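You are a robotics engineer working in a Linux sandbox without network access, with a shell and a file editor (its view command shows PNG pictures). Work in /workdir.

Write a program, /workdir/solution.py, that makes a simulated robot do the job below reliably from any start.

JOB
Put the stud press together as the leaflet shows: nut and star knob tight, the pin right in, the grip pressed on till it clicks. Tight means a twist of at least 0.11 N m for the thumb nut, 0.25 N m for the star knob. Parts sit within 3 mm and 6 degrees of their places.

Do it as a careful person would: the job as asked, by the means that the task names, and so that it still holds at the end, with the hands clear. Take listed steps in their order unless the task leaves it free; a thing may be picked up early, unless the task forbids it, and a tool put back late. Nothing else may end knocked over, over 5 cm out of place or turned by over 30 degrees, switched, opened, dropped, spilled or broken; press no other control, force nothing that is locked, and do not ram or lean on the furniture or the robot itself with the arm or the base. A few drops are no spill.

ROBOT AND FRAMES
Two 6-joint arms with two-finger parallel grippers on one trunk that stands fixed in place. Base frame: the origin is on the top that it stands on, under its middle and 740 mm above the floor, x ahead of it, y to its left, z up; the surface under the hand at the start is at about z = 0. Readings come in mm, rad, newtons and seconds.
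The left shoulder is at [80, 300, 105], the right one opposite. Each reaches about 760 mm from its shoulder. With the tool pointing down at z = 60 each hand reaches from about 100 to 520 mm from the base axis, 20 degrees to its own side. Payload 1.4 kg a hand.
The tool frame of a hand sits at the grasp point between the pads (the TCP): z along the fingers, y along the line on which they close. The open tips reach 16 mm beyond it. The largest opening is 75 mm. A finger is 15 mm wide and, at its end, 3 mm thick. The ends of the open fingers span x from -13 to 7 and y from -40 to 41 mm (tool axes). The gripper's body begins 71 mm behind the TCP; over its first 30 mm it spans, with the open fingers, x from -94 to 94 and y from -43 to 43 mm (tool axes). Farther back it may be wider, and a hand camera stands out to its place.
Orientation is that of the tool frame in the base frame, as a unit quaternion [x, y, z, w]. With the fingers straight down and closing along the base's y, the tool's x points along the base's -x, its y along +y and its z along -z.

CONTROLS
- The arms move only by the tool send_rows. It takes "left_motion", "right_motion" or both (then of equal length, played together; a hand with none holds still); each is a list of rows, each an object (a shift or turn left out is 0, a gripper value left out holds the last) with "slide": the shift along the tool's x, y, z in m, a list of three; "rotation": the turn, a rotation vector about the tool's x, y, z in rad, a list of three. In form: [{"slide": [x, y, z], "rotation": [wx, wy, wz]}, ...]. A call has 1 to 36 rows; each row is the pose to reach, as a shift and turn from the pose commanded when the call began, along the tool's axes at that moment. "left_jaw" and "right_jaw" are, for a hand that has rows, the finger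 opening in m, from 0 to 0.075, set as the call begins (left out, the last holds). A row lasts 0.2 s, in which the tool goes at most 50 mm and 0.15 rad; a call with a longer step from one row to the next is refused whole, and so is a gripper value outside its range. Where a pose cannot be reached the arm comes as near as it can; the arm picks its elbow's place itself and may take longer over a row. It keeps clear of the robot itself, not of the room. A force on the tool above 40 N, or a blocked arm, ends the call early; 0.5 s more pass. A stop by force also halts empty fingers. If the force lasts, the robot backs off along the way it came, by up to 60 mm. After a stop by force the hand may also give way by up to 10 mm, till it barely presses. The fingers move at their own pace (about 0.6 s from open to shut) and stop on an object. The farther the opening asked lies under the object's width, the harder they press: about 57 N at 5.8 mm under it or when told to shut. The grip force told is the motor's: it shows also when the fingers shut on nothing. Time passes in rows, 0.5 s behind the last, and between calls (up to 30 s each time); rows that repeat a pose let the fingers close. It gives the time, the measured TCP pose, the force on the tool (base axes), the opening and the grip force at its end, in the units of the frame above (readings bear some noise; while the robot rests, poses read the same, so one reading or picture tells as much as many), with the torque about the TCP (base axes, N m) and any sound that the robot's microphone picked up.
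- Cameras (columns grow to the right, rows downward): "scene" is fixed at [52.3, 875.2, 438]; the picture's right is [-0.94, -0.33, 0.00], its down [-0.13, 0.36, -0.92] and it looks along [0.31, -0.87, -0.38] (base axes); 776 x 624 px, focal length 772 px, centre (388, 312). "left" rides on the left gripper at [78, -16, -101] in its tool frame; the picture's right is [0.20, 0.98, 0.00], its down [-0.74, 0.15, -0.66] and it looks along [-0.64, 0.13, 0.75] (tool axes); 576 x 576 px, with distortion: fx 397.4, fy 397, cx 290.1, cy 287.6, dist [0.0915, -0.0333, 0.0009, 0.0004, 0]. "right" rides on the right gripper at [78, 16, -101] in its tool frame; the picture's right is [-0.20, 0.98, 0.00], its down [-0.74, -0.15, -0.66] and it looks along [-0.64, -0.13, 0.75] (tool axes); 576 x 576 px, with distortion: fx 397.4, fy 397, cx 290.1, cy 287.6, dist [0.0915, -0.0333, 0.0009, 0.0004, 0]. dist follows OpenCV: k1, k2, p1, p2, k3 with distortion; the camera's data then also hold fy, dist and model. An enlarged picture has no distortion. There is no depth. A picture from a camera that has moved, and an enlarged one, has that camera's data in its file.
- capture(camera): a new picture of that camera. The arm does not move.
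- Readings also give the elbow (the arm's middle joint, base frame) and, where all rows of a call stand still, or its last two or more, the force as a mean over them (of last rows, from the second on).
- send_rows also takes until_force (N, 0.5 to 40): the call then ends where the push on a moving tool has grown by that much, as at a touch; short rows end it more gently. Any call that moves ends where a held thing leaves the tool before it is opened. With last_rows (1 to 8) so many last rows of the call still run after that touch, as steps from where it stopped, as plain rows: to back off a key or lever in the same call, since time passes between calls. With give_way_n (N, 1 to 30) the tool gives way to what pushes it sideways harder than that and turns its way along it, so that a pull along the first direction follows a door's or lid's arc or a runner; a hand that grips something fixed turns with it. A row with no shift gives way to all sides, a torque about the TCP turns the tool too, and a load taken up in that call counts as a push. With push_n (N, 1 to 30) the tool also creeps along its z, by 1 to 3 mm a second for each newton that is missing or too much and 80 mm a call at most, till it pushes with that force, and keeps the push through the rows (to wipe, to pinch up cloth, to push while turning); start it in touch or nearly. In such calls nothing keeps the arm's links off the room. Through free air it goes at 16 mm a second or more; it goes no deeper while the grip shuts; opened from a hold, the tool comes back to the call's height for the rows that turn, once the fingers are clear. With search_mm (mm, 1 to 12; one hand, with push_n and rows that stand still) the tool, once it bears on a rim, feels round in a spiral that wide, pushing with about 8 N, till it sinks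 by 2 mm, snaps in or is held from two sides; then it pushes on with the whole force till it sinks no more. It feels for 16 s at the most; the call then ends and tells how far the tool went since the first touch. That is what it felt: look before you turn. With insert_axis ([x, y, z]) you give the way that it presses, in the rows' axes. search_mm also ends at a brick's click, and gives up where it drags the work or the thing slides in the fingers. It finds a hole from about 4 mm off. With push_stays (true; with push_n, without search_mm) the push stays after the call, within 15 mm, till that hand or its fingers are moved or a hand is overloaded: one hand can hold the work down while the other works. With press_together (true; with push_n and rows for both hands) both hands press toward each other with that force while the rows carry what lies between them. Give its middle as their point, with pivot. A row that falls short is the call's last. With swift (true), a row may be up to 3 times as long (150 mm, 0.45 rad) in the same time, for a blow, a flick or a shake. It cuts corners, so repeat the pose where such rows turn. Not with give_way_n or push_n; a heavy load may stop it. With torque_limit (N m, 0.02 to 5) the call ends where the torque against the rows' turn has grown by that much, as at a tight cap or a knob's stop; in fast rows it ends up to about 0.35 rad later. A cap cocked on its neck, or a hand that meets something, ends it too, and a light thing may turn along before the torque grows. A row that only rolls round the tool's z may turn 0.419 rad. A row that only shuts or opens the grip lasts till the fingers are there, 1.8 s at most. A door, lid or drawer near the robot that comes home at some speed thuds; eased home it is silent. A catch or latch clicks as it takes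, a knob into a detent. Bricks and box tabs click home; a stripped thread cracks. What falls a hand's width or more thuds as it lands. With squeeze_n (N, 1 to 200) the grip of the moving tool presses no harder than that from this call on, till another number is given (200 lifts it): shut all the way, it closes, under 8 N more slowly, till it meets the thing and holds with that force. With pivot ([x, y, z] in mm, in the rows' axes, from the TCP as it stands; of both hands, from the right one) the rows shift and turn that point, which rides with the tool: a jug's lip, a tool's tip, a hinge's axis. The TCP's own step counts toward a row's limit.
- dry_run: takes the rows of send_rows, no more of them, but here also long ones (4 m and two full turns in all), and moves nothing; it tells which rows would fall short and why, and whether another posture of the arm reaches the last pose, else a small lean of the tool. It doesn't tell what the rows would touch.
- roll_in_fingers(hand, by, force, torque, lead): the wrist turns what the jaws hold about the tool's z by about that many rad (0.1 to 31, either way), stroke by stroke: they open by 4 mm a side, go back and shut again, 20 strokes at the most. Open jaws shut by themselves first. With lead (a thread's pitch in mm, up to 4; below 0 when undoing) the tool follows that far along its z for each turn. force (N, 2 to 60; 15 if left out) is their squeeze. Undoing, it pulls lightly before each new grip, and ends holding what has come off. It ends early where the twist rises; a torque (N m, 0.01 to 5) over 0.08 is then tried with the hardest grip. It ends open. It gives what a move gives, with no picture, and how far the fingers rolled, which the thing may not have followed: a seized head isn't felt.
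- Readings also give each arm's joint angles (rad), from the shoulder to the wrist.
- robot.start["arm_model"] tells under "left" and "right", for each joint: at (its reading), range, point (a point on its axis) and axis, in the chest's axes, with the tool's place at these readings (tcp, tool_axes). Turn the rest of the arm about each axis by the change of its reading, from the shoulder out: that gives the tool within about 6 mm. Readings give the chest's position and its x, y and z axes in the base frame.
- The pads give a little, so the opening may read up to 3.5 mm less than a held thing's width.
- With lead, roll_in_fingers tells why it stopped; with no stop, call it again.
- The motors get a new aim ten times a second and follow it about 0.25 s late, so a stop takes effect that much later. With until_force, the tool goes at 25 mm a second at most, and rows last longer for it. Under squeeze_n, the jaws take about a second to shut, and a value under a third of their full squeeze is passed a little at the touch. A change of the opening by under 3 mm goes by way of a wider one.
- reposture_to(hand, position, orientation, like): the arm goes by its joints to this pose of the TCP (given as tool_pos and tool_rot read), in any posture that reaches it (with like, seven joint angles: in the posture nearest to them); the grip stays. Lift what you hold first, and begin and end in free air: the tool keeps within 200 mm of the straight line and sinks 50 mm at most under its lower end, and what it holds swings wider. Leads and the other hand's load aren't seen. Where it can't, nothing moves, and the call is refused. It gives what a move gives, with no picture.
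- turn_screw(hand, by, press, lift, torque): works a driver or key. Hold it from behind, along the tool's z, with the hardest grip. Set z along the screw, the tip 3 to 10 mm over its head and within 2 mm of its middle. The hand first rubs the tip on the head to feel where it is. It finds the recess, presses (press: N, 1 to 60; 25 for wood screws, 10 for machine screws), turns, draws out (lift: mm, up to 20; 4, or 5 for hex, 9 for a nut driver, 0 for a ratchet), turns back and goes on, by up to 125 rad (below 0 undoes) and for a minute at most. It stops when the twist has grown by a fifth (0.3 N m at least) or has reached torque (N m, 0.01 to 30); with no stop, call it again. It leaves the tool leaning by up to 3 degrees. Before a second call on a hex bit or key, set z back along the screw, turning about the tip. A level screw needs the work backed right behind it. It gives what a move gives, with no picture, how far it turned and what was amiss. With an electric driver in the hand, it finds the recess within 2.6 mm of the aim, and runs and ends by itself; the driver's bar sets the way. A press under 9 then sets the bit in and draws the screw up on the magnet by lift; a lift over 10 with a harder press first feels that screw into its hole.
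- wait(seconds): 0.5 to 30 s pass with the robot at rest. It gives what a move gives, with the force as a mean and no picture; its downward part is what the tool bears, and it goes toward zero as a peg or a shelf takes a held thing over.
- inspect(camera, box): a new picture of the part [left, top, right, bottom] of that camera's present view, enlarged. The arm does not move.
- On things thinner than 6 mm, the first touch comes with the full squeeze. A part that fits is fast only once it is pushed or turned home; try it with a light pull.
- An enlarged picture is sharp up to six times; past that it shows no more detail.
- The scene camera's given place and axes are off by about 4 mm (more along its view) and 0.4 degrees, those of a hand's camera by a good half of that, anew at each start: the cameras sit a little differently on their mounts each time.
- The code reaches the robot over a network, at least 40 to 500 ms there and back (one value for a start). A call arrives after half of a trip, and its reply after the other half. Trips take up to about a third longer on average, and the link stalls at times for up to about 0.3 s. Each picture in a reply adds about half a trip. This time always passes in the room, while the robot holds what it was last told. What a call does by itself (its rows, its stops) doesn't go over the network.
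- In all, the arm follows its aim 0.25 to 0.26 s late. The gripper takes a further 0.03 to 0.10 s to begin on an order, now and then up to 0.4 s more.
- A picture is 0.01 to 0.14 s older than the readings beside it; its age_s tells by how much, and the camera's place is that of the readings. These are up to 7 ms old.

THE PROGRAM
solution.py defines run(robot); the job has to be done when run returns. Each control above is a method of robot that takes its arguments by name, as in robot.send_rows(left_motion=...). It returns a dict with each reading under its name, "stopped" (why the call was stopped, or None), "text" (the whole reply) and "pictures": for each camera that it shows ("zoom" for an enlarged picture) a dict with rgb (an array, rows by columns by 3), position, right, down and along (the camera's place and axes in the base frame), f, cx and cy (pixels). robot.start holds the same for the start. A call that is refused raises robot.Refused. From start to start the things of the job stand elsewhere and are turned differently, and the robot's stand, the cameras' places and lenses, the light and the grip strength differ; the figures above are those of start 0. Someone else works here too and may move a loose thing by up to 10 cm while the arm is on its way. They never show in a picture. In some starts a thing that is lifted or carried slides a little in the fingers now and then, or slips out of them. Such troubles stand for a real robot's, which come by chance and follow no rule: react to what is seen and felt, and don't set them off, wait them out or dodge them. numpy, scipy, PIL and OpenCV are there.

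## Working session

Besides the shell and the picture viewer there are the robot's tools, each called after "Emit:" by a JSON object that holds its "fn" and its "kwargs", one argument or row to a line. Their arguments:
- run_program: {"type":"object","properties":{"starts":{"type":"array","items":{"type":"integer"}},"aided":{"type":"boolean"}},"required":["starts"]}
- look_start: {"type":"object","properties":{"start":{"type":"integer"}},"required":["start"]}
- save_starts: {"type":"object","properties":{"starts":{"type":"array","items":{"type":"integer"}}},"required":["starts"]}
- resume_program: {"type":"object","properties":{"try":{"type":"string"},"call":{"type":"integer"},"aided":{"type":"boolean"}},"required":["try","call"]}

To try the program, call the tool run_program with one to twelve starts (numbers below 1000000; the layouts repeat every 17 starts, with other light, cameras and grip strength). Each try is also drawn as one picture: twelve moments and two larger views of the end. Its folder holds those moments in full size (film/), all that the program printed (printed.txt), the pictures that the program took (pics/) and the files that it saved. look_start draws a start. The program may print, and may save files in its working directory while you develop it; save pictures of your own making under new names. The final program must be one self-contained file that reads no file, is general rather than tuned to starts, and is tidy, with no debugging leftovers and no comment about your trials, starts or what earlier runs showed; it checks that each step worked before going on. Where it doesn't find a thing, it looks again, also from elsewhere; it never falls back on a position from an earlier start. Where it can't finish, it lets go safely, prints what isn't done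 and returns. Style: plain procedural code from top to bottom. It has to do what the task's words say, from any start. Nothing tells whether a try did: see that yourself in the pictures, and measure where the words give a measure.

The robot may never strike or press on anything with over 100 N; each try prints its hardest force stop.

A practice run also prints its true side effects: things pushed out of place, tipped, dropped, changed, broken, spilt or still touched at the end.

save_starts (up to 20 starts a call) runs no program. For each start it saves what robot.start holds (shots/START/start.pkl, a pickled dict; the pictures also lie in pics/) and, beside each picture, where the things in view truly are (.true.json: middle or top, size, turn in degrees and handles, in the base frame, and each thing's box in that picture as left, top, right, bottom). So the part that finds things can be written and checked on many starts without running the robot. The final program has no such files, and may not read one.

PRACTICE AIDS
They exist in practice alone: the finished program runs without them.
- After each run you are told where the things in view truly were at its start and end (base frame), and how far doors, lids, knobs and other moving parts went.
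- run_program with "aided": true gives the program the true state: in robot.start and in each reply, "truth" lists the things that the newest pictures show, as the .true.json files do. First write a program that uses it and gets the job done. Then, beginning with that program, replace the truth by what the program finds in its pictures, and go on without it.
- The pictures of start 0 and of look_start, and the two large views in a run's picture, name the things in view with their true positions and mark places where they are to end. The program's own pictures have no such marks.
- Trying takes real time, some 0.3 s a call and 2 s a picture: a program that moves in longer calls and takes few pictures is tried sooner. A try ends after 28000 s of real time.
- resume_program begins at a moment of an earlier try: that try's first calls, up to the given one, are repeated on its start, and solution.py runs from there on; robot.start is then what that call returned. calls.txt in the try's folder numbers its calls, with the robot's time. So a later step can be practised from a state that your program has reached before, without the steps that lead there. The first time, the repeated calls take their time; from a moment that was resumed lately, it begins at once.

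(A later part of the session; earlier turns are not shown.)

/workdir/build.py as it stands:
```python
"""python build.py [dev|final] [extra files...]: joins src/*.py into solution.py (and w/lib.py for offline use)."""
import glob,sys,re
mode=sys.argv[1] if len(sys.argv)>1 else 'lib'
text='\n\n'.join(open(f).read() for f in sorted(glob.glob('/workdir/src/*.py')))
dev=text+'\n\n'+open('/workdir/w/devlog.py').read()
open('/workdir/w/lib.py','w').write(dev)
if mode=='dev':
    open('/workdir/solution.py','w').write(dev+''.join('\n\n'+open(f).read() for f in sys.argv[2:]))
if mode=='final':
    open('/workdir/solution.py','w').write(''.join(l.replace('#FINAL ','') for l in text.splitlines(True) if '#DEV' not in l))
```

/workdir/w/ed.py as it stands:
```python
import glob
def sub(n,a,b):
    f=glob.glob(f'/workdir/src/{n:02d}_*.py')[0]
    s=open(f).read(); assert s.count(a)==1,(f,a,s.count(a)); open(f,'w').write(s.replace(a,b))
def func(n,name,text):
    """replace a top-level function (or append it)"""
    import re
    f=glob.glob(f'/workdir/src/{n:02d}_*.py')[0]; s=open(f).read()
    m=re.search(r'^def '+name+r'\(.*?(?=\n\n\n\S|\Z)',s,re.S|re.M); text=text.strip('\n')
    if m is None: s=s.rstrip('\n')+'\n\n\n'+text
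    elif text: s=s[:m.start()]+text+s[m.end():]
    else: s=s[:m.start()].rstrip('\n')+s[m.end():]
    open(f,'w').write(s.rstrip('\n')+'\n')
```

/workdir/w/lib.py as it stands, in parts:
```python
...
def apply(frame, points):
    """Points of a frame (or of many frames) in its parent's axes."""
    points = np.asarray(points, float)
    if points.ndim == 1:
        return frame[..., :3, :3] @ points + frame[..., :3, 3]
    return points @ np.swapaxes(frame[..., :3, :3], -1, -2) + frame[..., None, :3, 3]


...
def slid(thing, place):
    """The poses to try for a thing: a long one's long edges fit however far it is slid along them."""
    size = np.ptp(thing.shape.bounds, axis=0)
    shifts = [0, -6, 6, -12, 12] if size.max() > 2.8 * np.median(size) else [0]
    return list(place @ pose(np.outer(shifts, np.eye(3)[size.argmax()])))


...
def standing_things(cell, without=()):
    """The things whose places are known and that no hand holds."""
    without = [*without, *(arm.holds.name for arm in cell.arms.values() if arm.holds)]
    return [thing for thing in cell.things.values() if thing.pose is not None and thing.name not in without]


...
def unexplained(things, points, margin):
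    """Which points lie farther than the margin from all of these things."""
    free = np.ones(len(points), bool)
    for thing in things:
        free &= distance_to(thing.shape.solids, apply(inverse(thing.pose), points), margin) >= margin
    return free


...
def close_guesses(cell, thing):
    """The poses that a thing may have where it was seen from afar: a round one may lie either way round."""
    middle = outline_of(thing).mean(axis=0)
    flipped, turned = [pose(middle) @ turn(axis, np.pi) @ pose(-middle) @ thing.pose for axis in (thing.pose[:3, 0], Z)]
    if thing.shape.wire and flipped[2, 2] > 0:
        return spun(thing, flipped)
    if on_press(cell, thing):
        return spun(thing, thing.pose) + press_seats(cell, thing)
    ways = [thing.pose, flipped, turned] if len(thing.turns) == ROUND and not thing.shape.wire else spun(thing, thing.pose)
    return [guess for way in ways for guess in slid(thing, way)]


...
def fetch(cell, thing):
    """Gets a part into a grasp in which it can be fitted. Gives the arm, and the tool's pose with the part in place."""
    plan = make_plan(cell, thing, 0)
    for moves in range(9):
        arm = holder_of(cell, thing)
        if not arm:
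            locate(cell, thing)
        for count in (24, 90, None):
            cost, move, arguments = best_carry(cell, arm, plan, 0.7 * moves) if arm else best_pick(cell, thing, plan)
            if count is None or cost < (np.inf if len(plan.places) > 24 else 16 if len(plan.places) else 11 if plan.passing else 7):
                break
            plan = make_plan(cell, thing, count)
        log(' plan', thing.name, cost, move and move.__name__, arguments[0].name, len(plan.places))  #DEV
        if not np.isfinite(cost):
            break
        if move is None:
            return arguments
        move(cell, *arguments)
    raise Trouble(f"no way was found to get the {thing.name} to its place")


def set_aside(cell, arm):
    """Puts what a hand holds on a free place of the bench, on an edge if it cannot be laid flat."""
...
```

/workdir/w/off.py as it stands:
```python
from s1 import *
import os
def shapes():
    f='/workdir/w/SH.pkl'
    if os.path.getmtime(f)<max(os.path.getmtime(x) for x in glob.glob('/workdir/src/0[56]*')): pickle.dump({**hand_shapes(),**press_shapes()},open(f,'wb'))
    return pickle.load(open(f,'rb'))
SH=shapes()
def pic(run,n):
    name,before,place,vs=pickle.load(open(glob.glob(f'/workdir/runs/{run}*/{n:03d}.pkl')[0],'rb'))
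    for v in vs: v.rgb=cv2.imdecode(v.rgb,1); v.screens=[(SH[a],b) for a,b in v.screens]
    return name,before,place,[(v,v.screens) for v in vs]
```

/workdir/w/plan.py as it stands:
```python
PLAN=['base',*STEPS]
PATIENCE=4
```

View /workdir/w/m.png

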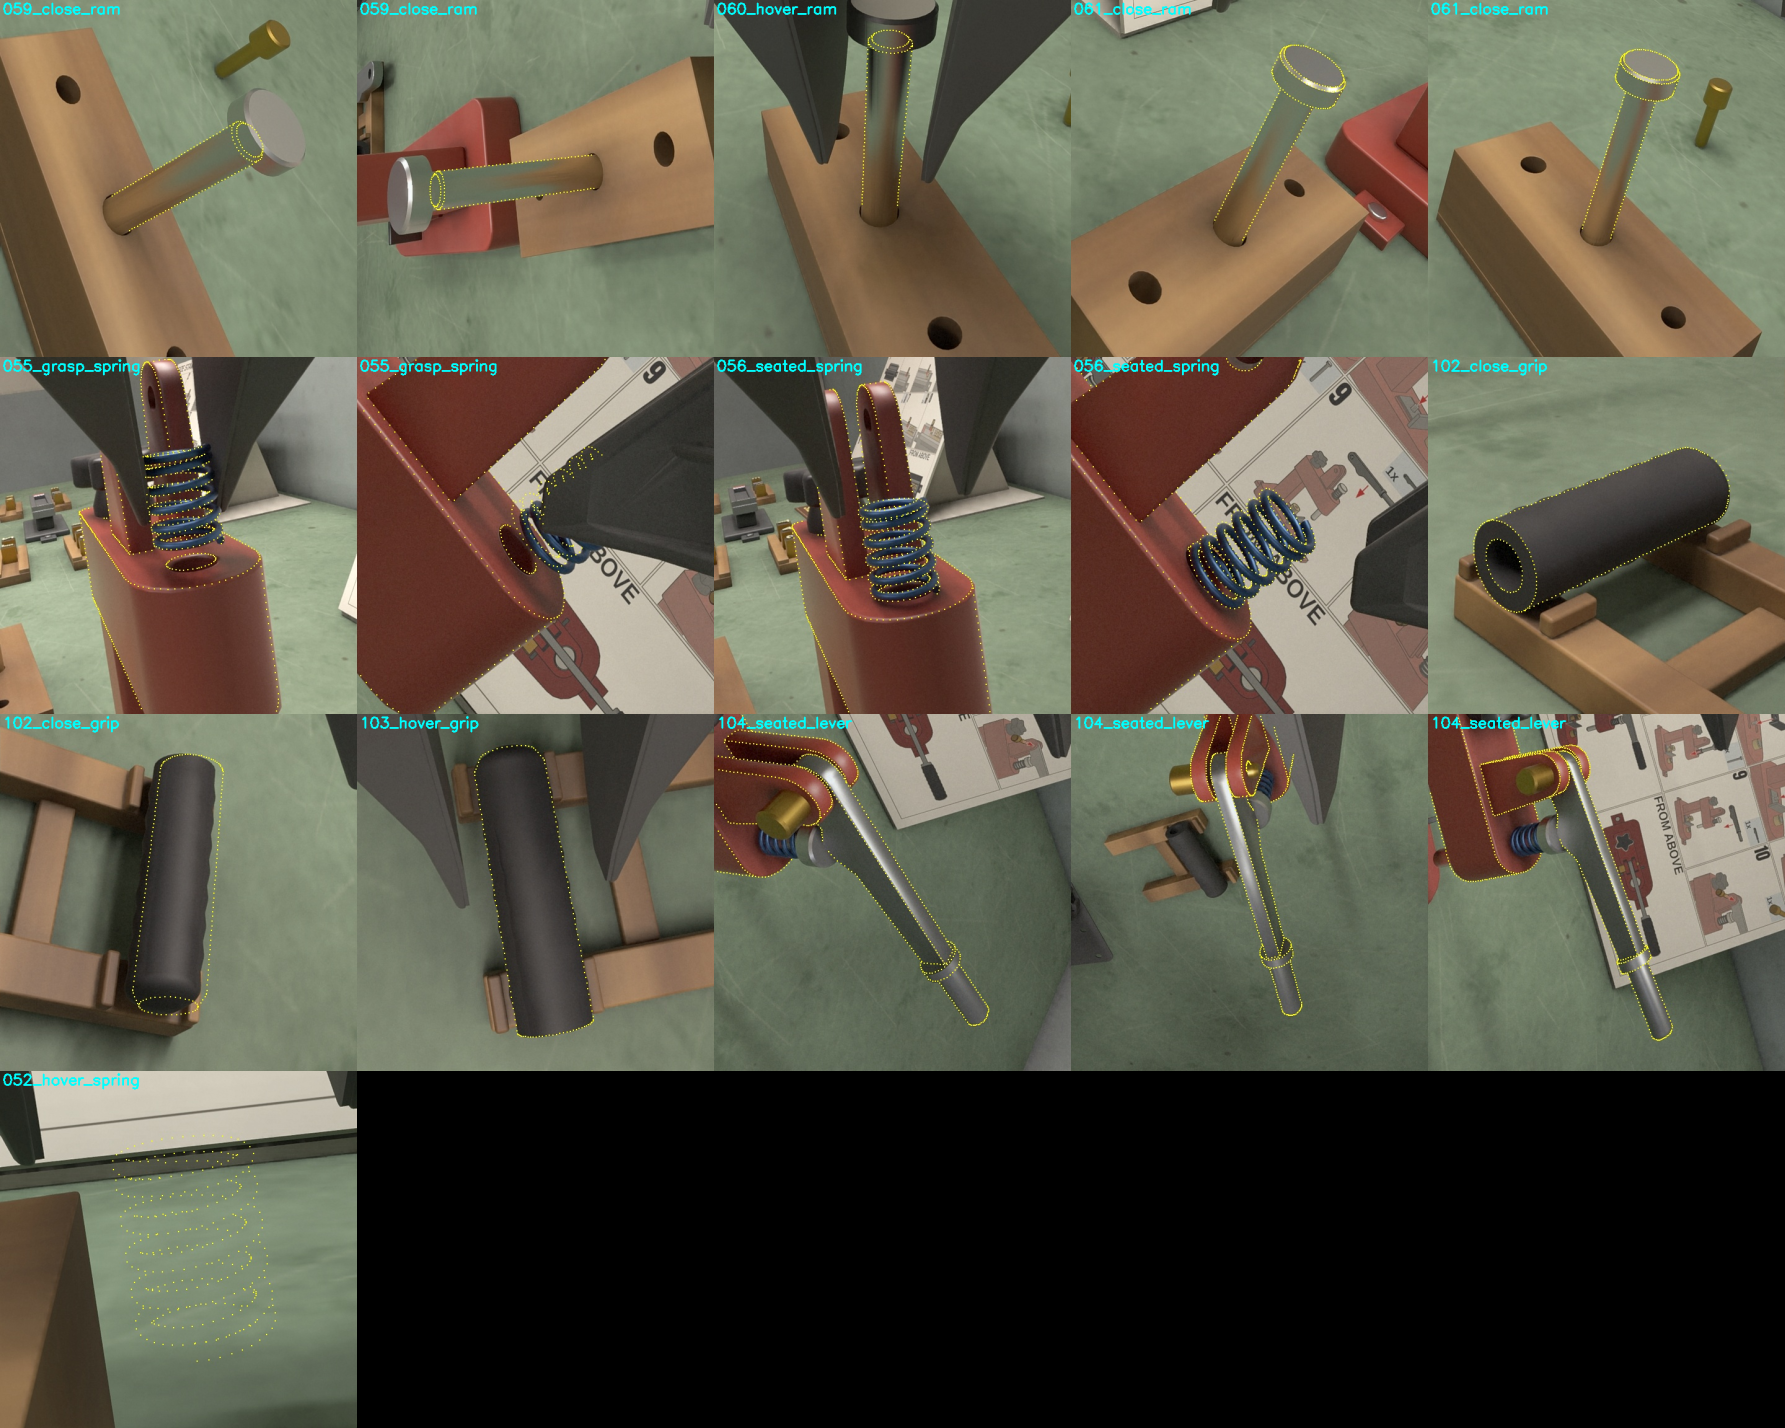

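```bash
cd /workdir; cat src/09_finding.py
```

```text
# ---------------------------------------------------------------- finding things

GRID, SURE = 3.0, 0.65
WORKSPACE = np.array([[-60, -520, 0], [620, 560, 165]])


def colour_map(cell, view):
    """Which of the known colours each pixel has; what the hands hide is unseen."""
    if view.colours is not None:
        return view.colours
    tint = tints(view.rgb, 1.0)
    red, blue = np.moveaxis(tint[..., :2] - cell.bench[view.camera], -1, 0)
    hue, strength = np.arctan2(blue, red) / DEG, np.hypot(red, blue)
    dark = tint[..., 2] < np.median(np.r_[tint[strength < 0.06, 2], 4.7]) - 0.75
    colours = np.select([(strength < 0.09) & dark, strength < 0.09, abs(hue) > 150, hue > 92, hue > 28,
                         (hue > 0) | (red > 0.62) & (hue > -25), hue > -47], [UNSEEN, BENCH, UNSEEN, BLUE, GREY, RED, WOOD], BRASS)
    size = len(colours) // 8
    rays = sight_lines(view, np.indices((size, size)).T * 8 + 3.5)
    free = unblocked(view, apply(view.pose, 500 * rays), view.screens, -1).reshape(size, size).astype(np.uint8)
    view.colours = colours.astype(np.uint8) * np.kron(cv2.erode(free, np.ones((3, 3))), np.ones((8, 8), np.uint8))
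    return view.colours


def count_colours(views, maps, points):
    """For each point, how many views show each colour in its direction."""
    counts = np.zeros((len(points), 7), np.uint8)
    for view, colours in zip(views, maps):
        local = (points - view.pose[:3, 3]) @ view.pose[:3, :3]
        ahead = np.flatnonzero(np.maximum(abs(local[:, 0]), abs(local[:, 1])) < 0.72 * local[:, 2])
        column, row = np.clip(np.rint(project(view, points[ahead])).astype(int), -1, len(colours)).T + 1
        counts[ahead, np.pad(colours, 1)[row, column]] += 1
    return counts


def colour_volume(cell, views, region):
    """For each cell of a region, the share of the views that show each colour there."""
    maps = [colour_map(cell, view) for view in views]
    plain = [cv2.erode((colours == BENCH).astype(np.uint8), np.ones((11, 11))) for colours in maps]
    size = np.ceil((region[1] - region[0]) / (3 * GRID)).astype(int)
    coarse = region[0] + (np.indices(size).reshape(3, -1).T + 0.5) * 3 * GRID
    doubtful = (count_colours(views, plain, coarse)[:, BENCH] < 4) & count_colours(views, maps, coarse)[:, GREY:].any(axis=1)
    fine = np.flatnonzero(np.kron(doubtful.reshape(size), np.ones((3, 3, 3), bool)))
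    shares = np.zeros((7, *3 * size), np.float16)
    shares[BENCH] = 1
    for batch in np.array_split(fine, 30):
        cells = np.unravel_index(batch, 3 * size)
        counts = count_colours(views, maps, region[0] + (np.transpose(cells) + 0.5) * GRID)
        shares[:, *cells] = counts.T / (counts[:, BENCH:].sum(axis=1) + 1.0)
    return Record(corner=region[0], shares=shares)


def values_at(volume, field, points):
    cells = np.clip((points - volume.corner) / GRID, 0, np.array(field.shape) - 1).astype(int)
    return field[cells[..., 0], cells[..., 1], cells[..., 2]]


def unexplained(things, points, margin):
    """Which points lie farther than the margin from all of these things."""
    free = np.ones(len(points), bool)
    for thing in things:
        free &= distance_to(thing.shape.solids, apply(inverse(thing.pose), points), margin) >= margin
    return free


def taken_up(volume, marked, things, margin):
    """Which of the volume's marked cells lie within the margin of one of these things."""
    taken = np.zeros_like(marked)
    for thing in things:
        corners = apply(thing.pose, thing.shape.bounds) - volume.corner
        low, high = np.maximum([corners.min(axis=0) - margin, corners.max(axis=0) + margin + GRID], 0).astype(int) // int(GRID)
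        cells = np.argwhere(marked[*map(slice, low, high)]) + low
        taken[*cells.T] |= ~unexplained([thing], volume.corner + (cells + 0.5) * GRID, margin)
    return taken


def colour_field(cell, volume, thing):
    """High where the volume holds something of the thing's colour that is neither bulky nor another known thing."""
    shares = volume.shares
    doubt = {RED: 5.0, WOOD: 4.0, GREY: 1.5}.get(thing.colour, 1.0)
    field = np.maximum(shares[thing.colour].astype(np.float32) - doubt * shares[BENCH], -0.2)
    if thing.colour == GREY:
        bulky = (shares[BENCH, :, :, 0] < 0.1) & (ndimage.uniform_filter(shares[RED, :, :, 0].astype(float), 15) < 0.55)
        bulky = ndimage.binary_opening(ndimage.binary_closing(bulky, iterations=2), np.ones((19, 19)))
        field[ndimage.binary_dilation(bulky, iterations=4)] *= 0.3
    field[taken_up(volume, field > 0, standing_things(cell, [thing.name]), 2.0)] = 0
    return field


def likely_poses(volume, field, thing, rests, count):
    """The poses in which the thing best fills its colour's field and leaves it empty all round, with their scores."""
    shape = thing.shape

    def score(places, points=250):
        core, halo = [apply(places, cloud[:points]) for cloud in (shape.core, shape.halo)]
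        around = np.maximum(values_at(volume, field, halo), 0) * (halo[..., 2] > 0)
        return values_at(volume, field, core).mean(axis=1) - 0.9 * around.mean(axis=1)

    step, trials = 2 if shape.radius > 35 else 1, []
    for rest in rests:
        low, high = np.percentile(apply(rest, shape.core)[:, 2] - volume.corner[2], [10, 95]) // GRID
        layer = field[:, :, int(low):int(high) + 1].max(axis=2, initial=0) > 0.25
        layer = ndimage.maximum_filter(ndimage.minimum_filter(layer, 2), 4)
        spots = volume.corner[:2] + (step * np.argwhere(layer[::step, ::step]) + 0.5) * GRID
        span = 2 * np.pi / (len(thing.turns) if abs(rest[2, 2]) > 0.99 else 1)
        for yaw in np.arange(0, span - 0.01, min(0.35, 9 / shape.radius)):
            places = pose(np.c_[spots, np.zeros(len(spots))]) @ (turn(Z, yaw) @ rest)
            trials.append(places[np.argsort(-score(places, 30))[:max(12, int(100 / span))]])
    trials, found = np.concatenate(trials), []
    trials = trials[np.argsort(-score(trials))]
    while len(trials) and len(found) < count:
        best = trials[0]
        axis = Z if len(thing.turns) > 1 else X
        apart = norm(apply(trials, shape.middle) - apply(best, shape.middle))
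        alike = apart < 6 + 0.15 * shape.radius
        alike &= (angle_between(trials[:, :3, :3] @ axis, best[:3, :3] @ axis) < 0.5) & (trials[:, 2, :3] @ best[2, :3] > 0.95)
        crowded = sum(norm(apply(place, shape.middle) - apply(best, shape.middle)) < shape.radius
                      for _, place in found if abs(place[2, 2] - best[2, 2]) < 0.4) > 2
        trials = trials[~alike & ~(crowded & (apart < shape.radius) & (abs(trials[:, 2, 2] - best[2, 2]) < 0.4))]
        for scatter in (3.0, 2.0, 1.0):
            steps = RANDOM.normal(size=(80, 6)) * scatter * np.array([1, 1, 0, 0, 0, 1.3 / shape.radius])
            places = np.r_[[best], nudged(best @ pose(shape.middle), steps) @ pose(-shape.middle)]
            best = places[score(places).argmax()]
        found.append((score(best[None])[0], best))
    return found


def sights_of(cell, thing, views):
    """Each view with what may hide the thing in it."""
    others = [(other.shape, other.pose) for other in cell.things.values() if other is not thing and other.pose is not None]
    return [(view, view.screens + others) for view in views]


def fit_resting(thing, place, sights, reaches):
    """Fits a thing as lying level and, if that leaves doubt, as lying anyhow. Gives the match and the pose."""
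    level = fit_shape(thing.shape, place, sights, loose(4, 8, 0.3, 0.03), reaches)
    match = edge_match(thing.shape, level, sights)[0]
    if len(thing.rests) > 1 and 0.2 < match < 0.6:
        tilted = fit_shape(thing.shape, level, sights, loose(4, 8), reaches)
        return max((match, level), (edge_match(thing.shape, tilted, sights)[0] - 0.04, tilted), key=lambda pair: pair[0])
    return match, level


def colour_match(cell, thing, place, sights):
    """How much more the pictures show the thing's colour on it than round it."""
    on, around = [0.0], [0.0]
    surface, halo = apply(place, thing.shape.skin[::len(thing.shape.skin) // 150]), apply(place, thing.shape.halo[:200])
    for view, screens in sights:
        behind = halo + 60 * unit(halo - view.pose[:3, 3])
        for found, points in ((on, surface), (around, behind)):
            points = points[unblocked(view, points, [(thing.shape, place), *screens])]
            colours = colour_map(cell, view)[*np.rint(project(view, points)).astype(int).T[::-1]]
            found += list(colours[colours != UNSEEN] == thing.colour)
    return np.mean(on) - np.mean(around)


def judge(cell, thing, place, views, reach):
    """Fits a thing near a guessed pose in the views that show it best. Gives how sure the find is, and the pose.

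    It is less sure where the thing has been looked for in vain.
    """
    points = apply(place, thing.shape.skin[::len(thing.shape.skin) // 30])
    worth = [(unblocked(view, points, screens).mean() * view.focal[0] / norm(view.pose[:3, 3] - points[0]), k)
             for k, (view, screens) in enumerate(sights_of(cell, thing, views))]
    sights = sights_of(cell, thing, [views[k] for _, k in sorted(worth)[-6:]])
    match, place = fit_resting(thing, place, sights, (reach, reach / 2, 1.5))
    misses = sum(norm(apply(place, thing.shape.middle) - apply(wrong, thing.shape.middle)) < thing.shape.radius
                 and abs(place[2, 2] - wrong[2, 2]) < 0.3 for wrong in thing.not_at)
    return match + 0.4 * min(colour_match(cell, thing, place, sights), 0.6) - 0.08 * misses, place


def holder_seats(cell, thing):
    """The poses that a part has in the block or on the rest or, once it has been handled, on the press."""
    block, rest, seats = cell.things["block"].pose, cell.things["rest"].pose, []
    if thing.name in ("die", "ram", "pin") and block is not None:
        seats = [block @ pose([x, 0, thing.lift]) for x in ([0] if thing.name == "ram" else [-45, 45])]
    if thing.name == "lever" and rest is not None:
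        seats = [rest @ pose([-65, -27.5, 15.7]) @ turn(X, np.pi / 2)]
    if thing.name == "grip" and rest is not None:
        seats = [rest @ pose([-40 * way, 32, 22.3]) @ turn(Y, way * np.pi / 2) for way in (1, -1)]
    if thing.handled and cell.things[STEPS[thing.name].host].fitted:
        seats += press_seats(cell, thing)
    return seats


def press_seats(cell, thing):
    """The poses that a part has in its place and on its way into it."""
    seat, way = seat_of(cell, thing)
    return [place for out in np.arange(0, min(STEPS[thing.name].depth, 36) + 1, 4.0)
            for place in spun(thing, shifted(seat, way * out))]


def best_find(cell, thing, views, volume):
    """How sure the best find of a thing is, and its pose.

    It is looked for in its holder, which counts for more, then upright, then lying anyhow and, if it may have
    fallen there, on top of other things.
    """
    reach = 8.0 if thing.shape.radius > 60 else 4.0
    parts = [other for other in standing_things(cell, [thing.name]) if other.name in STEPS]
    seated = [judge(cell, thing, seat, views, reach) for seat in holder_seats(cell, thing)
              if unexplained(parts, apply(seat, thing.shape.core), 0.1).mean() > 0.8]
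    finds = [(0.0, None)] + [(sure + 0.25, place) for sure, place in seated]
    stages = [(thing.rests[:1], [0]), (thing.rests, {0, thing.lift}), (thing.rests, [12, BED, 36, SHOULDER + HEAD_HEIGHT])]
    for rests, lifts in stages[1:] if thing.handled else stages[:1 + (thing.name in STEPS)]:
        if max(sure for sure, _ in finds) < SURE:
            rests = [shifted(rest, Z * lift) for rest in rests for lift in lifts]
            guesses = likely_poses(volume, colour_field(cell, volume, thing), thing, rests, 24 if len(rests) > 1 else 14)
            for filling, place in sorted(guesses, key=lambda guess: -guess[0]):
                if filling > max(0.08, (0.5 if max(sure for sure, _ in finds) < 0.74 else 0.95) * guesses[0][0]):
                    finds.append(judge(cell, thing, place, views, reach))
                    if finds[-1][0] > 0.45:
                        finds += [judge(cell, thing, guess, views, reach) for guess in slid(thing, finds[-1][1])[1:]]
    log('hunt', thing.name, *[(round(float(r[0]), 2), *apply(r[1], thing.shape.middle).astype(int).tolist(), round(float(r[1][2, 2]), 1)) for r in sorted(finds[1:], key=lambda r: -r[0])[:3]])  #DEV
    return max(finds, key=lambda find: find[0])


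def hunt(cell, views, wanted):
    """Looks in the views for the things whose places are not known: the holders, the wanted part and sure finds first."""
    volume = colour_volume(cell, views, WORKSPACE)
    order = sorted(cell.things.values(), key=lambda thing: (thing.name in STEPS, thing is not wanted))
    for least in (SURE, 0.5):
        for thing in [thing for thing in order if thing.pose is None]:
            sure, place = best_find(cell, thing, views, volume)
            if sure > (0.35 if thing is wanted else least if thing.name in STEPS else 0.5):
                thing.pose = place
    return volume


def note_clutter(cell, views, volume):
    """Notes the walls round the bench and, as points, whatever stands on it and is not one of the known things.

    What is bulky is a leaflet on its stand, which leans away from the robot.
    """
    ground = np.stack(np.meshgrid(np.arange(-60, 800, 6), np.arange(-720, 720, 6), [1], indexing="ij"), axis=-1)[:, :, 0]
    bench = count_colours(views, [view.colours for view in views], ground.reshape(-1, 3))[:, BENCH].reshape(ground.shape[:2])
    patches = ndimage.label(ndimage.binary_opening(bench > 1, np.ones((5, 5))))[0]
    free = ground[patches == 1 + np.bincount(patches.ravel())[1:].argmax()]
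    cell.walls = np.array([(*way, -np.max(free @ way)) for way in (X, Y, -Y)])

    unknown = unexplained(standing_things(cell), ground.reshape(-1, 3), 10.0).reshape(bench.shape)
    bulky = ndimage.binary_opening((bench == 0) & unknown & (ground[..., 0] > 300), np.ones((19, 19)))
    stands = np.dstack([bulky & np.roll(bulky, int(0.45 * level), axis=0) for level in range(47)])
    stands = np.argwhere(stands & ~ndimage.binary_erosion(stands)) * 6.0 + ground[0, 0]

    solid = ndimage.binary_opening(volume.shares[BENCH] < 0.08, np.ones((3, 3, 1)))
    solid &= ~taken_up(volume, solid, standing_things(cell), 22.0)
    solid = np.logical_and.accumulate(ndimage.binary_opening(solid, np.ones((5, 5, 1))), axis=2)
    solid[:int((150 - volume.corner[0]) / GRID), :, 8:] = False
    cells = np.argwhere(solid & ~ndimage.binary_erosion(solid, border_value=1))[::2]
    points = np.r_[stands, volume.corner + (cells + 0.5) * GRID, np.zeros((1, 3))]
    cell.clutter = points[(points @ cell.walls[:, :3].T + cell.walls[:, 3] < 0).all(axis=1)]
```

```bash
cd /workdir/w && python3 - <<'E'
from ed import *
sub(10,'''    return [guess for way in ways for guess in slid(thing, way)]''','''    block = [other for other in standing_things(cell, [thing.name]) if other.name == "block"]
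    head_free = unexplained(block, apply(np.array(ways), Z * (thing.shape.bounds[-1] - 4)), 6.0)
    return [guess for way, free in zip(ways, head_free) if free or not head_free.any() for guess in slid(thing, way)]''')
sub(10,'''"""The poses that a thing may have where it was seen from afar: a round one may lie either way round."""''','''"""The poses that a thing may have where it was seen from afar.

    A round one may lie either way round, but not with its head in the block.
    """''')
sub(12,'''        if not np.isfinite(cost):
            break
        if move is None:
            return arguments
        move(cell, *arguments)
''','''        if np.isinf(cost) and not arm:
            break
        if np.isinf(cost):
            set_aside(cell, arm)
        elif move is None:
            return arguments
        else:
            move(cell, *arguments)
''')
E
sed -i 's/^def getcell(s): return \(.*\)$/def getcell(s):\n    cell=\1\n    for a in cell.arms.values(): a.balked=np.zeros((0,6))\n    return cell/' mk.py
cd .. && python3 build.py dev w/plan.py && cd w && (timeout 500 python3 mock.py 4 & timeout 500 python3 mock.py 13; wait) 2>&1 | tail
```

```text
The press is put together.
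LAYOUT 4 unfitted [] calls 474 pics 181 t 1544 cpu 142
The press is put together.
LAYOUT 13 unfitted [] calls 465 pics 181 t 1539 cpu 154
```

Emit:
{"fn": "run_program", "kwargs": {
  "starts": [55,59,51,53,54,57,58,60]
}}

```text
start 55: the program ran to its end; ended at 4281 s after 1449 calls; force stops 0; side effects: none; picture: runs/020_start55/film.png
truly, at the start (base frame, mm): lower die middle [340.0, 331.0, 37.0], turned -61.0 degrees; edge guide middle [408.0, 103.0, 10.0], turned 109.0 degrees; press head middle [105.0, -29.0, 48.0], turned 69.0 degrees; return spring middle [419.0, -197.0, 13.0], turned -43.0 degrees; press ram middle [361.0, 292.0, 58.0], turned -61.0 degrees; press lever middle [220.0, -130.0, 16.0], turned 2.0 degrees; pivot pin middle [231.0, 51.0, 22.0], turned 173.0 degrees; star knob middle [178.0, 114.0, 13.0], turned -93.0 degrees; lever grip middle [277.0, -118.0, 23.0], turned 2.0 degrees; parts block middle [361.0, 292.0, 18.0], turned -61.0 degrees; lever rest middle [247.0, -119.0, 9.0], turned -88.0 degrees; letter s type middle [325.0, 533.0, 24.0], turned -90.0 degrees; figure four type middle [325.0, 575.0, 24.0], turned 90.0 degrees; type stick middle [325.0, 575.0, 9.0], turned -90.0 degrees; press leaflet middle [572.0, -39.0, 133.0], turned -90.0 degrees; letter l type middle [230.0, 575.0, 24.0], turned -90.0 degrees
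truly, at the end (base frame, mm): lower die middle [300.0, 2.0, 25.0], turned 130.0 degrees; edge guide middle [300.0, 44.0, 34.0], turned -90.0 degrees; press head middle [300.0, 48.0, 153.0], turned -90.0 degrees; return spring middle [300.0, 2.0, 158.0], turned 109.0 degrees; press ram middle [301.0, 3.0, 125.0], turned -38.0 degrees; press lever middle [299.0, -35.0, 198.0], turned -90.0 degrees; pivot pin middle [296.0, 39.0, 190.0], turned 90.0 degrees; thumb nut middle [300.0, 47.0, 40.0], turned 123.0 degrees; star knob middle [302.0, 90.0, 157.0], turned -12.0 degrees; lever grip middle [296.0, -118.0, 211.0], turned -7.0 degrees; parts block middle [361.0, 291.0, 18.0], turned -61.0 degrees; lever rest middle [246.0, -119.0, 9.0], turned -88.0 degrees; letter s type middle [325.0, 533.0, 24.0], turned -90.0 degrees; letter l type middle [230.0, 575.0, 24.0], turned -90.0 degrees; type stick middle [230.0, 575.0, 9.0], turned -90.0 degrees; figure four type middle [325.0, 575.0, 24.0], turned 90.0 degrees
Trouble: the head slipped out of the fingers
Trouble: the pin would not go in
Trouble: the pin would not go in
The press is put together.

start 59: the program ran to its end; ended at 2775 s after 1119 calls; force stops 0; side effects: none; picture: runs/020_start59/film.png
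truly, at the start (base frame, mm): lower die middle [425.0, 276.0, 37.0], turned -95.0 degrees; edge guide middle [472.0, 387.0, 10.0], turned -152.0 degrees; press head middle [333.0, -248.0, 48.0], turned 143.0 degrees; return spring middle [228.0, 34.0, 13.0], turned 40.0 degrees; press ram middle [421.0, 231.0, 58.0], turned -95.0 degrees; press lever middle [121.0, -113.0, 16.0], turned 14.0 degrees; pivot pin middle [388.0, 194.0, 28.0], turned -106.0 degrees; thumb nut middle [175.0, 258.0, 12.0], turned -51.0 degrees; star knob middle [190.0, 133.0, 13.0], turned 161.0 degrees; lever grip middle [174.0, -90.0, 23.0], turned 14.0 degrees; parts block middle [421.0, 231.0, 18.0], turned -95.0 degrees; press leaflet middle [577.0, 116.0, 133.0], turned -92.0 degrees; lever rest middle [145.0, -97.0, 9.0], turned -76.0 degrees
truly, at the end (base frame, mm): lower die middle [300.0, 52.0, 25.0], turned 86.0 degrees; edge guide middle [300.0, 95.0, 34.0], turned -91.0 degrees; press head middle [300.0, 98.0, 153.0], turned -90.0 degrees; return spring middle [300.0, 53.0, 158.0], turned 29.0 degrees; press ram middle [300.0, 53.0, 125.0], turned -96.0 degrees; press lever middle [299.0, 14.0, 198.0], turned -92.0 degrees; pivot pin middle [296.0, 88.0, 190.0], turned -90.0 degrees; thumb nut middle [300.0, 97.0, 40.0], turned -77.0 degrees; star knob middle [299.0, 141.0, 157.0], turned 144.0 degrees; lever grip middle [298.0, -69.0, 211.0], turned -1.0 degrees; parts block middle [421.0, 231.0, 18.0], turned -95.0 degrees; lever rest middle [146.0, -97.0, 9.0], turned -76.0 degrees; press leaflet middle [577.0, 116.0, 133.0], turned -92.0 degrees
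Trouble: the nut slipped out of the fingers
Trouble: the grip is not where it was put
The press is put together.

start 51: the program ran to its end; ended at 2986 s after 1092 calls; force stops 0; side effects: none; picture: runs/020_start51/film.png
truly, at the start (base frame, mm): lower die middle [425.0, 359.0, 37.0], turned -81.0 degrees; edge guide middle [337.0, 425.0, 10.0], turned -94.0 degrees; press head middle [447.0, -68.0, 48.0], turned -49.0 degrees; return spring middle [338.0, 317.0, 13.0], turned -55.0 degrees; press ram middle [432.0, 314.0, 58.0], turned -81.0 degrees; press lever middle [257.0, -181.0, 16.0], turned 9.0 degrees; pivot pin middle [469.0, 104.0, 22.0], turned -27.0 degrees; thumb nut middle [336.0, 230.0, 12.0], turned 84.0 degrees; star knob middle [219.0, 165.0, 13.0], turned 68.0 degrees; lever grip middle [312.0, -162.0, 23.0], turned 9.0 degrees; parts block middle [432.0, 314.0, 18.0], turned -81.0 degrees; lever rest middle [283.0, -167.0, 9.0], turned -81.0 degrees; letter s type middle [375.0, 583.0, 24.0], turned -90.0 degrees; press leaflet middle [630.0, 71.0, 133.0], turned -91.0 degrees; figure four type middle [375.0, 625.0, 24.0], turned 90.0 degrees; type stick middle [375.0, 625.0, 9.0], turned -90.0 degrees
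truly, at the end (base frame, mm): lower die middle [350.0, 52.0, 25.0], turned 92.0 degrees; edge guide middle [351.0, 94.0, 34.0], turned -91.0 degrees; press head middle [350.0, 98.0, 153.0], turned -90.0 degrees; return spring middle [350.0, 51.0, 158.0], turned 25.0 degrees; press ram middle [350.0, 52.0, 125.0], turned -169.0 degrees; press lever middle [349.0, 14.0, 198.0], turned -90.0 degrees; pivot pin middle [346.0, 89.0, 190.0], turned -91.0 degrees; thumb nut middle [350.0, 97.0, 40.0], turned -56.0 degrees; star knob middle [351.0, 142.0, 157.0], turned 59.0 degrees; lever grip middle [347.0, -68.0, 211.0], turned 0.0 degrees; lever rest middle [281.0, -167.0, 9.0], turned -80.0 degrees; parts block middle [432.0, 314.0, 18.0], turned -81.0 degrees; letter s type middle [375.0, 583.0, 24.0], turned -90.0 degrees; type stick middle [280.0, 625.0, 9.0], turned -90.0 degrees; figure four type middle [375.0, 625.0, 24.0], turned 90.0 degrees; type stick middle [375.0, 625.0, 9.0], turned -90.0 degrees
Trouble: the grip would not go in
Trouble: the grip would not go in
The press is put together.

start 53: the program ran to its end; ended at 2744 s after 1146 calls; force stops 0; side effects: none; picture: runs/020_start53/film.png
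truly, at the start (base frame, mm): lower die middle [372.0, 244.0, 37.0], turned -86.0 degrees; edge guide middle [220.0, -93.0, 10.0], turned -110.0 degrees; press head middle [472.0, 44.0, 48.0], turned 105.0 degrees; return spring middle [298.0, 268.0, 13.0], turned 85.0 degrees; press ram middle [375.0, 199.0, 58.0], turned -86.0 degrees; press lever middle [354.0, -252.0, 16.0], turned 29.0 degrees; thumb nut middle [222.0, 75.0, 12.0], turned -35.0 degrees; star knob middle [293.0, -129.0, 13.0], turned 166.0 degrees; lever grip middle [400.0, -217.0, 23.0], turned 29.0 degrees; lever rest middle [374.0, -231.0, 9.0], turned -61.0 degrees; parts block middle [375.0, 199.0, 18.0], turned -86.0 degrees; letter s type middle [375.0, 483.0, 24.0], turned -90.0 degrees; figure four type middle [375.0, 525.0, 24.0], turned 90.0 degrees; type stick middle [375.0, 525.0, 9.0], turned -90.0 degrees; letter l type middle [280.0, 525.0, 24.0], turned -90.0 degrees; type stick middle [280.0, 525.0, 9.0], turned -90.0 degrees
truly, at the end (base frame, mm): lower die middle [350.0, -48.0, 25.0], turned 80.0 degrees; edge guide middle [349.0, -4.0, 34.0], turned -91.0 degrees; press head middle [350.0, -2.0, 153.0], turned -90.0 degrees; return spring middle [350.0, -47.0, 158.0], turned -51.0 degrees; press ram middle [350.0, -48.0, 125.0], turned -88.0 degrees; press lever middle [348.0, -85.0, 198.0], turned -90.0 degrees; pivot pin middle [345.0, -11.0, 190.0], turned 90.0 degrees; thumb nut middle [350.0, -3.0, 40.0], turned 7.0 degrees; star knob middle [348.0, 41.0, 157.0], turned 159.0 degrees; lever grip middle [347.0, -168.0, 211.0], turned -6.0 degrees; lever rest middle [373.0, -231.0, 9.0], turned -61.0 degrees; parts block middle [375.0, 199.0, 18.0], turned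 -86.0 degrees; letter l type middle [280.0, 525.0, 24.0], turned -90.0 degrees; letter s type middle [375.0, 483.0, 24.0], turned -90.0 degrees; type stick middle [280.0, 525.0, 9.0], turned -90.0 degrees; figure four type middle [375.0, 525.0, 24.0], turned 90.0 degrees
Trouble: the fingers missed the spring
The press is put together.

start 54: the program ran to its end; ended at 1128 s after 452 calls; force stops 0; side effects: none; picture: runs/020_start54/film.png
truly, at the start (base frame, mm): lower die middle [299.0, 117.0, 37.0], turned -103.0 degrees; edge guide middle [175.0, 147.0, 10.0], turned -109.0 degrees; press head middle [232.0, -164.0, 48.0], turned 107.0 degrees; return spring middle [341.0, 248.0, 13.0], turned 108.0 degrees; press ram middle [289.0, 74.0, 58.0], turned -103.0 degrees; press lever middle [193.0, -389.0, 16.0], turned 28.0 degrees; pivot pin middle [231.0, 48.0, 6.0], turned 63.0 degrees; thumb nut middle [110.0, -110.0, 12.0], turned -19.0 degrees; star knob middle [175.0, 9.0, 13.0], turned 17.0 degrees; lever grip middle [239.0, -353.0, 23.0], turned 28.0 degrees; letter s type middle [325.0, 383.0, 24.0], turned -90.0 degrees; figure four type middle [325.0, 425.0, 24.0], turned 90.0 degrees; type stick middle [325.0, 425.0, 9.0], turned -90.0 degrees; letter t type middle [325.0, 467.0, 24.0], turned -90.0 degrees; lever rest middle [212.0, -368.0, 9.0], turned -62.0 degrees; letter l type middle [230.0, 425.0, 24.0], turned -90.0 degrees
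truly, at the end (base frame, mm): lower die middle [300.0, -148.0, 25.0], turned -142.0 degrees; edge guide middle [300.0, -105.0, 34.0], turned -89.0 degrees; press head middle [232.0, -164.0, 48.0], turned 107.0 degrees; return spring middle [341.0, 248.0, 13.0], turned 108.0 degrees; press ram middle [290.0, 74.0, 58.0], turned -104.0 degrees; press lever middle [193.0, -389.0, 16.0], turned 28.0 degrees; pivot pin middle [231.0, 48.0, 6.0], turned 63.0 degrees; thumb nut middle [387.0, -23.0, 10.0], turned -34.0 degrees; star knob middle [177.0, 10.0, 13.0], turned 15.0 degrees; lever grip middle [239.0, -353.0, 23.0], turned 28.0 degrees; lever rest middle [212.0, -368.0, 9.0], turned -62.0 degrees; letter l type middle [230.0, 425.0, 24.0], turned -90.0 degrees; letter s type middle [325.0, 383.0, 24.0], turned -90.0 degrees; type stick middle [230.0, 425.0, 9.0], turned -90.0 degrees; figure four type middle [325.0, 425.0, 24.0], turned 90.0 degrees; letter z type middle [230.0, 467.0, 24.0], turned -90.0 degrees
Trouble: the nut slipped out of the fingers
Trouble: the nut slipped out of the fingers
Trouble: no way was found to get the nut to its place
Trouble: no way was found to get the nut to its place
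Not done: the thumb nut tight, the head on the column, the star knob tight, the spring over the bore, the ram through the spring, the lever in its fork, the pin right in, the grip clicked on.

start 57: the program ran to its end; ended at 607 s after 203 calls; force stops 0; side effects: none; picture: runs/020_start57/film.png
truly, at the start (base frame, mm): lower die middle [365.0, 117.0, 37.0], turned -106.0 degrees; edge guide middle [347.0, -102.0, 10.0], turned -33.0 degrees; press head middle [99.0, -133.0, 48.0], turned -17.0 degrees; press ram middle [353.0, 74.0, 58.0], turned -106.0 degrees; press lever middle [262.0, -284.0, 16.0], turned 33.0 degrees; pivot pin middle [159.0, -17.0, 22.0], turned -2.0 degrees; thumb nut middle [6.0, 122.0, 12.0], turned 99.0 degrees; star knob middle [95.0, -55.0, 13.0], turned 23.0 degrees; lever grip middle [305.0, -245.0, 23.0], turned 33.0 degrees; lever rest middle [279.0, -261.0, 9.0], turned -57.0 degrees; letter s type middle [275.0, 433.0, 24.0], turned -90.0 degrees; type stick middle [275.0, 475.0, 9.0], turned -90.0 degrees; parts block middle [353.0, 74.0, 18.0], turned -106.0 degrees; press leaflet middle [523.0, -71.0, 133.0], turned -91.0 degrees; type stick middle [180.0, 475.0, 9.0], turned -90.0 degrees; type leaflet middle [529.0, 690.0, 133.0], turned -90.0 degrees
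truly, at the end (base frame, mm): lower die middle [174.0, -138.0, 10.0], turned -151.0 degrees; edge guide middle [347.0, -102.0, 10.0], turned -33.0 degrees; press head middle [99.0, -133.0, 48.0], turned -17.0 degrees; press lever middle [262.0, -284.0, 16.0], turned 33.0 degrees; pivot pin middle [159.0, -17.0, 22.0], turned -2.0 degrees; thumb nut middle [6.0, 122.0, 12.0], turned 99.0 degrees; star knob middle [95.0, -55.0, 13.0], turned 23.0 degrees; lever grip middle [305.0, -245.0, 23.0], turned 33.0 degrees; lever rest middle [279.0, -261.0, 9.0], turned -57.0 degrees; letter s type middle [275.0, 433.0, 24.0], turned -90.0 degrees; type stick middle [180.0, 475.0, 9.0], turned -90.0 degrees; type stick middle [275.0, 475.0, 9.0], turned -90.0 degrees; parts block middle [353.0, 74.0, 18.0], turned -106.0 degrees; press leaflet middle [523.0, -71.0, 133.0], turned -91.0 degrees
Trouble: the die slipped out of the fingers
Trouble: no way was found to get the die to its place
Trouble: no way was found to get the die to its place
Trouble: no way was found to get the die to its place
Not done: the lower die in the base, the edge guide on its stud, the thumb nut tight, the head on the column, the star knob tight, the spring over the bore, the ram through the spring, the lever in its fork, the pin right in, the grip clicked on.

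start 58: the program ran to its end; ended at 2339 s after 925 calls; force stops 0; side effects: none; picture: runs/020_start58/film.png
truly, at the start (base frame, mm): lower die middle [298.0, 217.0, 37.0], turned -63.0 degrees; edge guide middle [460.0, 62.0, 10.0], turned -72.0 degrees; press head middle [143.0, -199.0, 48.0], turned 86.0 degrees; return spring middle [427.0, -90.0, 13.0], turned -3.0 degrees; press ram middle [318.0, 177.0, 58.0], turned -63.0 degrees; press lever middle [221.0, -293.0, 16.0], turned -9.0 degrees; pivot pin middle [478.0, -39.0, 22.0], turned 102.0 degrees; thumb nut middle [181.0, 152.0, 12.0], turned 34.0 degrees; lever grip middle [279.0, -292.0, 23.0], turned -9.0 degrees; letter s type middle [375.0, 433.0, 24.0], turned -90.0 degrees; parts block middle [318.0, 177.0, 18.0], turned -63.0 degrees; lever rest middle [249.0, -288.0, 9.0], turned -99.0 degrees; figure four type middle [375.0, 475.0, 24.0], turned 90.0 degrees; type stick middle [375.0, 475.0, 9.0], turned -90.0 degrees; letter l type middle [280.0, 475.0, 24.0], turned -90.0 degrees; type stick middle [280.0, 475.0, 9.0], turned -90.0 degrees
truly, at the end (base frame, mm): edge guide middle [350.0, -55.0, 34.0], turned -92.0 degrees; press head middle [351.0, -52.0, 153.0], turned -88.0 degrees; return spring middle [353.0, -98.0, 158.0], turned -16.0 degrees; press ram middle [353.0, -98.0, 125.0], turned -53.0 degrees; press lever middle [351.0, -136.0, 197.0], turned -89.0 degrees; pivot pin middle [347.0, -62.0, 189.0], turned 92.0 degrees; thumb nut middle [350.0, -53.0, 40.0], turned 46.0 degrees; star knob middle [351.0, -11.0, 158.0], turned -54.0 degrees; lever grip middle [349.0, -219.0, 211.0], turned -10.0 degrees; lever rest middle [248.0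, -288.0, 9.0], turned -98.0 degrees; parts block middle [318.0, 177.0, 18.0], turned -63.0 degrees; letter l type middle [280.0, 475.0, 24.0], turned -90.0 degrees; type stick middle [280.0, 475.0, 9.0], turned -90.0 degrees; letter s type middle [375.0, 433.0, 24.0], turned -90.0 degrees; letter z type middle [280.0, 517.0, 24.0], turned -90.0 degrees; figure four type middle [375.0, 475.0, 24.0], turned 90.0 degrees
Trouble: the left arm fell short: it can go no farther
The press is put together.

start 60: the program ran to its end; ended at 2414 s after 871 calls; force stops 0; side effects: none; picture: runs/020_start60/film.png
truly, at the start (base frame, mm): lower die middle [404.0, 212.0, 37.0], turned -102.0 degrees; edge guide middle [205.0, -61.0, 10.0], turned 83.0 degrees; press head middle [466.0, -262.0, 48.0], turned -114.0 degrees; return spring middle [427.0, -90.0, 13.0], turned 139.0 degrees; press ram middle [394.0, 168.0, 58.0], turned -102.0 degrees; press lever middle [200.0, -239.0, 16.0], turned -19.0 degrees; pivot pin middle [246.0, 98.0, 22.0], turned 115.0 degrees; thumb nut middle [245.0, 163.0, 12.0], turned 74.0 degrees; star knob middle [193.0, 13.0, 13.0], turned -165.0 degrees; lever grip middle [258.0, -249.0, 23.0], turned -19.0 degrees; parts block middle [394.0, 168.0, 18.0], turned -102.0 degrees; letter s type middle [375.0, 433.0, 24.0], turned -90.0 degrees; lever rest middle [229.0, -239.0, 9.0], turned -109.0 degrees; type stick middle [375.0, 475.0, 9.0], turned -90.0 degrees; letter l type middle [280.0, 475.0, 24.0], turned -90.0 degrees; type stick middle [280.0, 475.0, 9.0], turned -90.0 degrees
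truly, at the end (base frame, mm): lower die middle [350.0, -98.0, 25.0], turned 108.0 degrees; edge guide middle [351.0, -56.0, 34.0], turned -90.0 degrees; press head middle [351.0, -52.0, 153.0], turned -89.0 degrees; return spring middle [352.0, -98.0, 158.0], turned 111.0 degrees; press ram middle [351.0, -98.0, 125.0], turned -68.0 degrees; press lever middle [350.0, -136.0, 197.0], turned -90.0 degrees; pivot pin middle [346.0, -62.0, 189.0], turned -90.0 degrees; thumb nut middle [350.0, -53.0, 40.0], turned 42.0 degrees; star knob middle [351.0, -11.0, 158.0], turned -46.0 degrees; lever grip middle [348.0, -219.0, 210.0], turned -8.0 degrees; lever rest middle [230.0, -239.0, 9.0], turned -109.0 degrees; letter l type middle [280.0, 475.0, 24.0], turned -90.0 degrees; type stick middle [280.0, 475.0, 9.0], turned -90.0 degrees; parts block middle [394.0, 168.0, 18.0], turned -102.0 degrees; letter z type middle [280.0, 517.0, 24.0], turned -90.0 degrees; figure four type middle [375.0, 475.0, 24.0], turned 90.0 degrees
The press is put together.
```

```bash
cd /workdir; for s in 54 57; do grep -v 'anchor\| pic \|settle\|hunt' runs/020_start$s/log.txt | tr -s ' ' | cut -c1-130 | tail -$((s==54?34:22)); echo; done
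```

```text
[502] STOP right stopped in row 14 (right hand): the held thing left the tool; the commanded pose is now the measured one [ 0.46 -
[502] TROUBLE the nut slipped out of the fingers
[505] SNAP before nut call 206 t 497.60 cpu 103.90
[619] close nut 2 match 0.83 0.39 [-0.55 -0.15 0.64 -0. 0. 0.69] [116.59 31.43 10.76]
[629] plan nut 14.09 pick_up left 24
[638] hover nut left match 0.89 142.98 [ 1.01 0.56 0. 0. -0. -0.21]
[641] shut 19.50 of 20.40 54.00 [ 0.34 0.3 0.14 0.21 0.05 -0.32]
[645] grasp nut 1 match 0.89 [-1.28 -0.29 0.53 0.01 -0.33 -0.01] gap 19.50
[645] plan nut 12.86 put_down left 24
[655] grasp nut 1 match 0.90 [ 0.16 -0.1 -0.27 0. 0.17 -0. ] gap 19.50
[668] close nut 2 match 0.79 0.39 [ 0.37 -0.27 0.08 0. -0. -1.99] [241.7 231.35 5.7 ]
[669] plan nut 9.25 pick_up left 24
[673] hover nut left match 0.86 124.16 [-0.48 -0.49 0. -0. 0. 0.95]
[676] shut 19.10 of 20.40 54.20 [1.27 0.55 0.13 0.07 0.04 0.01]
[680] grasp nut 1 match 0.91 [-1.08 -0.34 4.32 0.03 -5.34 -0.01] gap 19.10
[680] plan nut 8.08 put_down left 24
[689] grasp nut 1 match 0.93 [ 0.07 -0.13 -0.15 0.01 -0.09 -0. ] gap 19.10
[702] close nut 2 match 0.84 0.31 [ 0.99 -0.79 0.61 -0.01 -0.01 -179.48] [248.3 214.23 0.61]
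[703] plan nut 4.94 pick_up right 24
[711] hover nut right match 0.86 123.78 [-1.7 -0.28 -0.01 -0. 0. 0.02]
[714] shut 19.50 of 20.40 54.00 [ 0.23 0.55 -0.36 0.16 -0.12 0.28]
[719] grasp nut 1 match 0.93 [-0.58 -0.02 1.09 0. 0.51 -0. ] gap 19.50
[719] plan nut 0.86 None right 24
[720] SNAP held nut call 359 t 848.00 cpu 144.91
[735] SOUND 361 heard: thud
[735] STOP right stopped in row 13 (right hand): the held thing left the tool; the commanded pose is now the measured one [ 0.3 0.
[735] TROUBLE the nut slipped out of the fingers
[738] SNAP before nut call 366 t 870.80 cpu 150.07
[846] close nut 2 match 0.89 0.34 [-0.11 0.18 0.73 -0. 0. 0.15] [378.78 -32.14 10.32]
[882] plan nut inf pick_up left 90
[882] TROUBLE no way was found to get the nut to its place
[890] SNAP before nut call 448 t 1093.10 cpu 199.88
[921] plan nut inf pick_up left 90
[921] TROUBLE no way was found to get the nut to its place

[298] close base 4 match 0.53 0.00 [ 0.83 0.05 -0.44 -0.16 -0.05 -0.37] [243.65 -14.41 0.06]
[299] SNAP before die call 90 t 243.50 cpu 56.78
[307] close die 2 match 0.88 0.66 [ 0.15 0.16 0.34 -0. -0.01 -177.49] [358.93 112.16 26.77]
[311] plan die 3.89 pick_up left 0
[316] hover die left match 0.87 71.96 [-0.23 -0.56 0. -0. -0. 0.04]
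[318] shut 18.30 of 20 56.80 [-0.38 -0.25 -0.45 -0.18 -0.02 0.02]
[322] grasp die 1 match 0.91 [-0.99 -0.11 0.06 0. -0.53 0. ] gap 18.30
[322] plan die 0.87 None left 0
[323] SNAP held die call 107 t 281.80 cpu 60.45
[335] SOUND 111 heard: thud
[335] STOP left stopped in row 13 (left hand): the held thing left the tool; the commanded pose is now the measured one [ 0.25 -1.
[335] TROUBLE the die slipped out of the fingers
[338] SNAP before die call 116 t 306.80 cpu 62.51
[482] close die 2 match 0.70 0.45 [ 0.15 -0.04 0.83 0.01 0. 0.63] [ 171.14 -151.44 10.76]
[537] plan die inf pick_up left 90
[537] TROUBLE no way was found to get the die to its place
[546] SNAP before die call 198 t 543.90 cpu 124.11
[577] plan die inf pick_up left 90
[577] TROUBLE no way was found to get the die to its place
[584] SNAP before die call 200 t 572.50 cpu 150.41
[624] plan die inf pick_up left 90
[624] TROUBLE no way was found to get the die to its place
```

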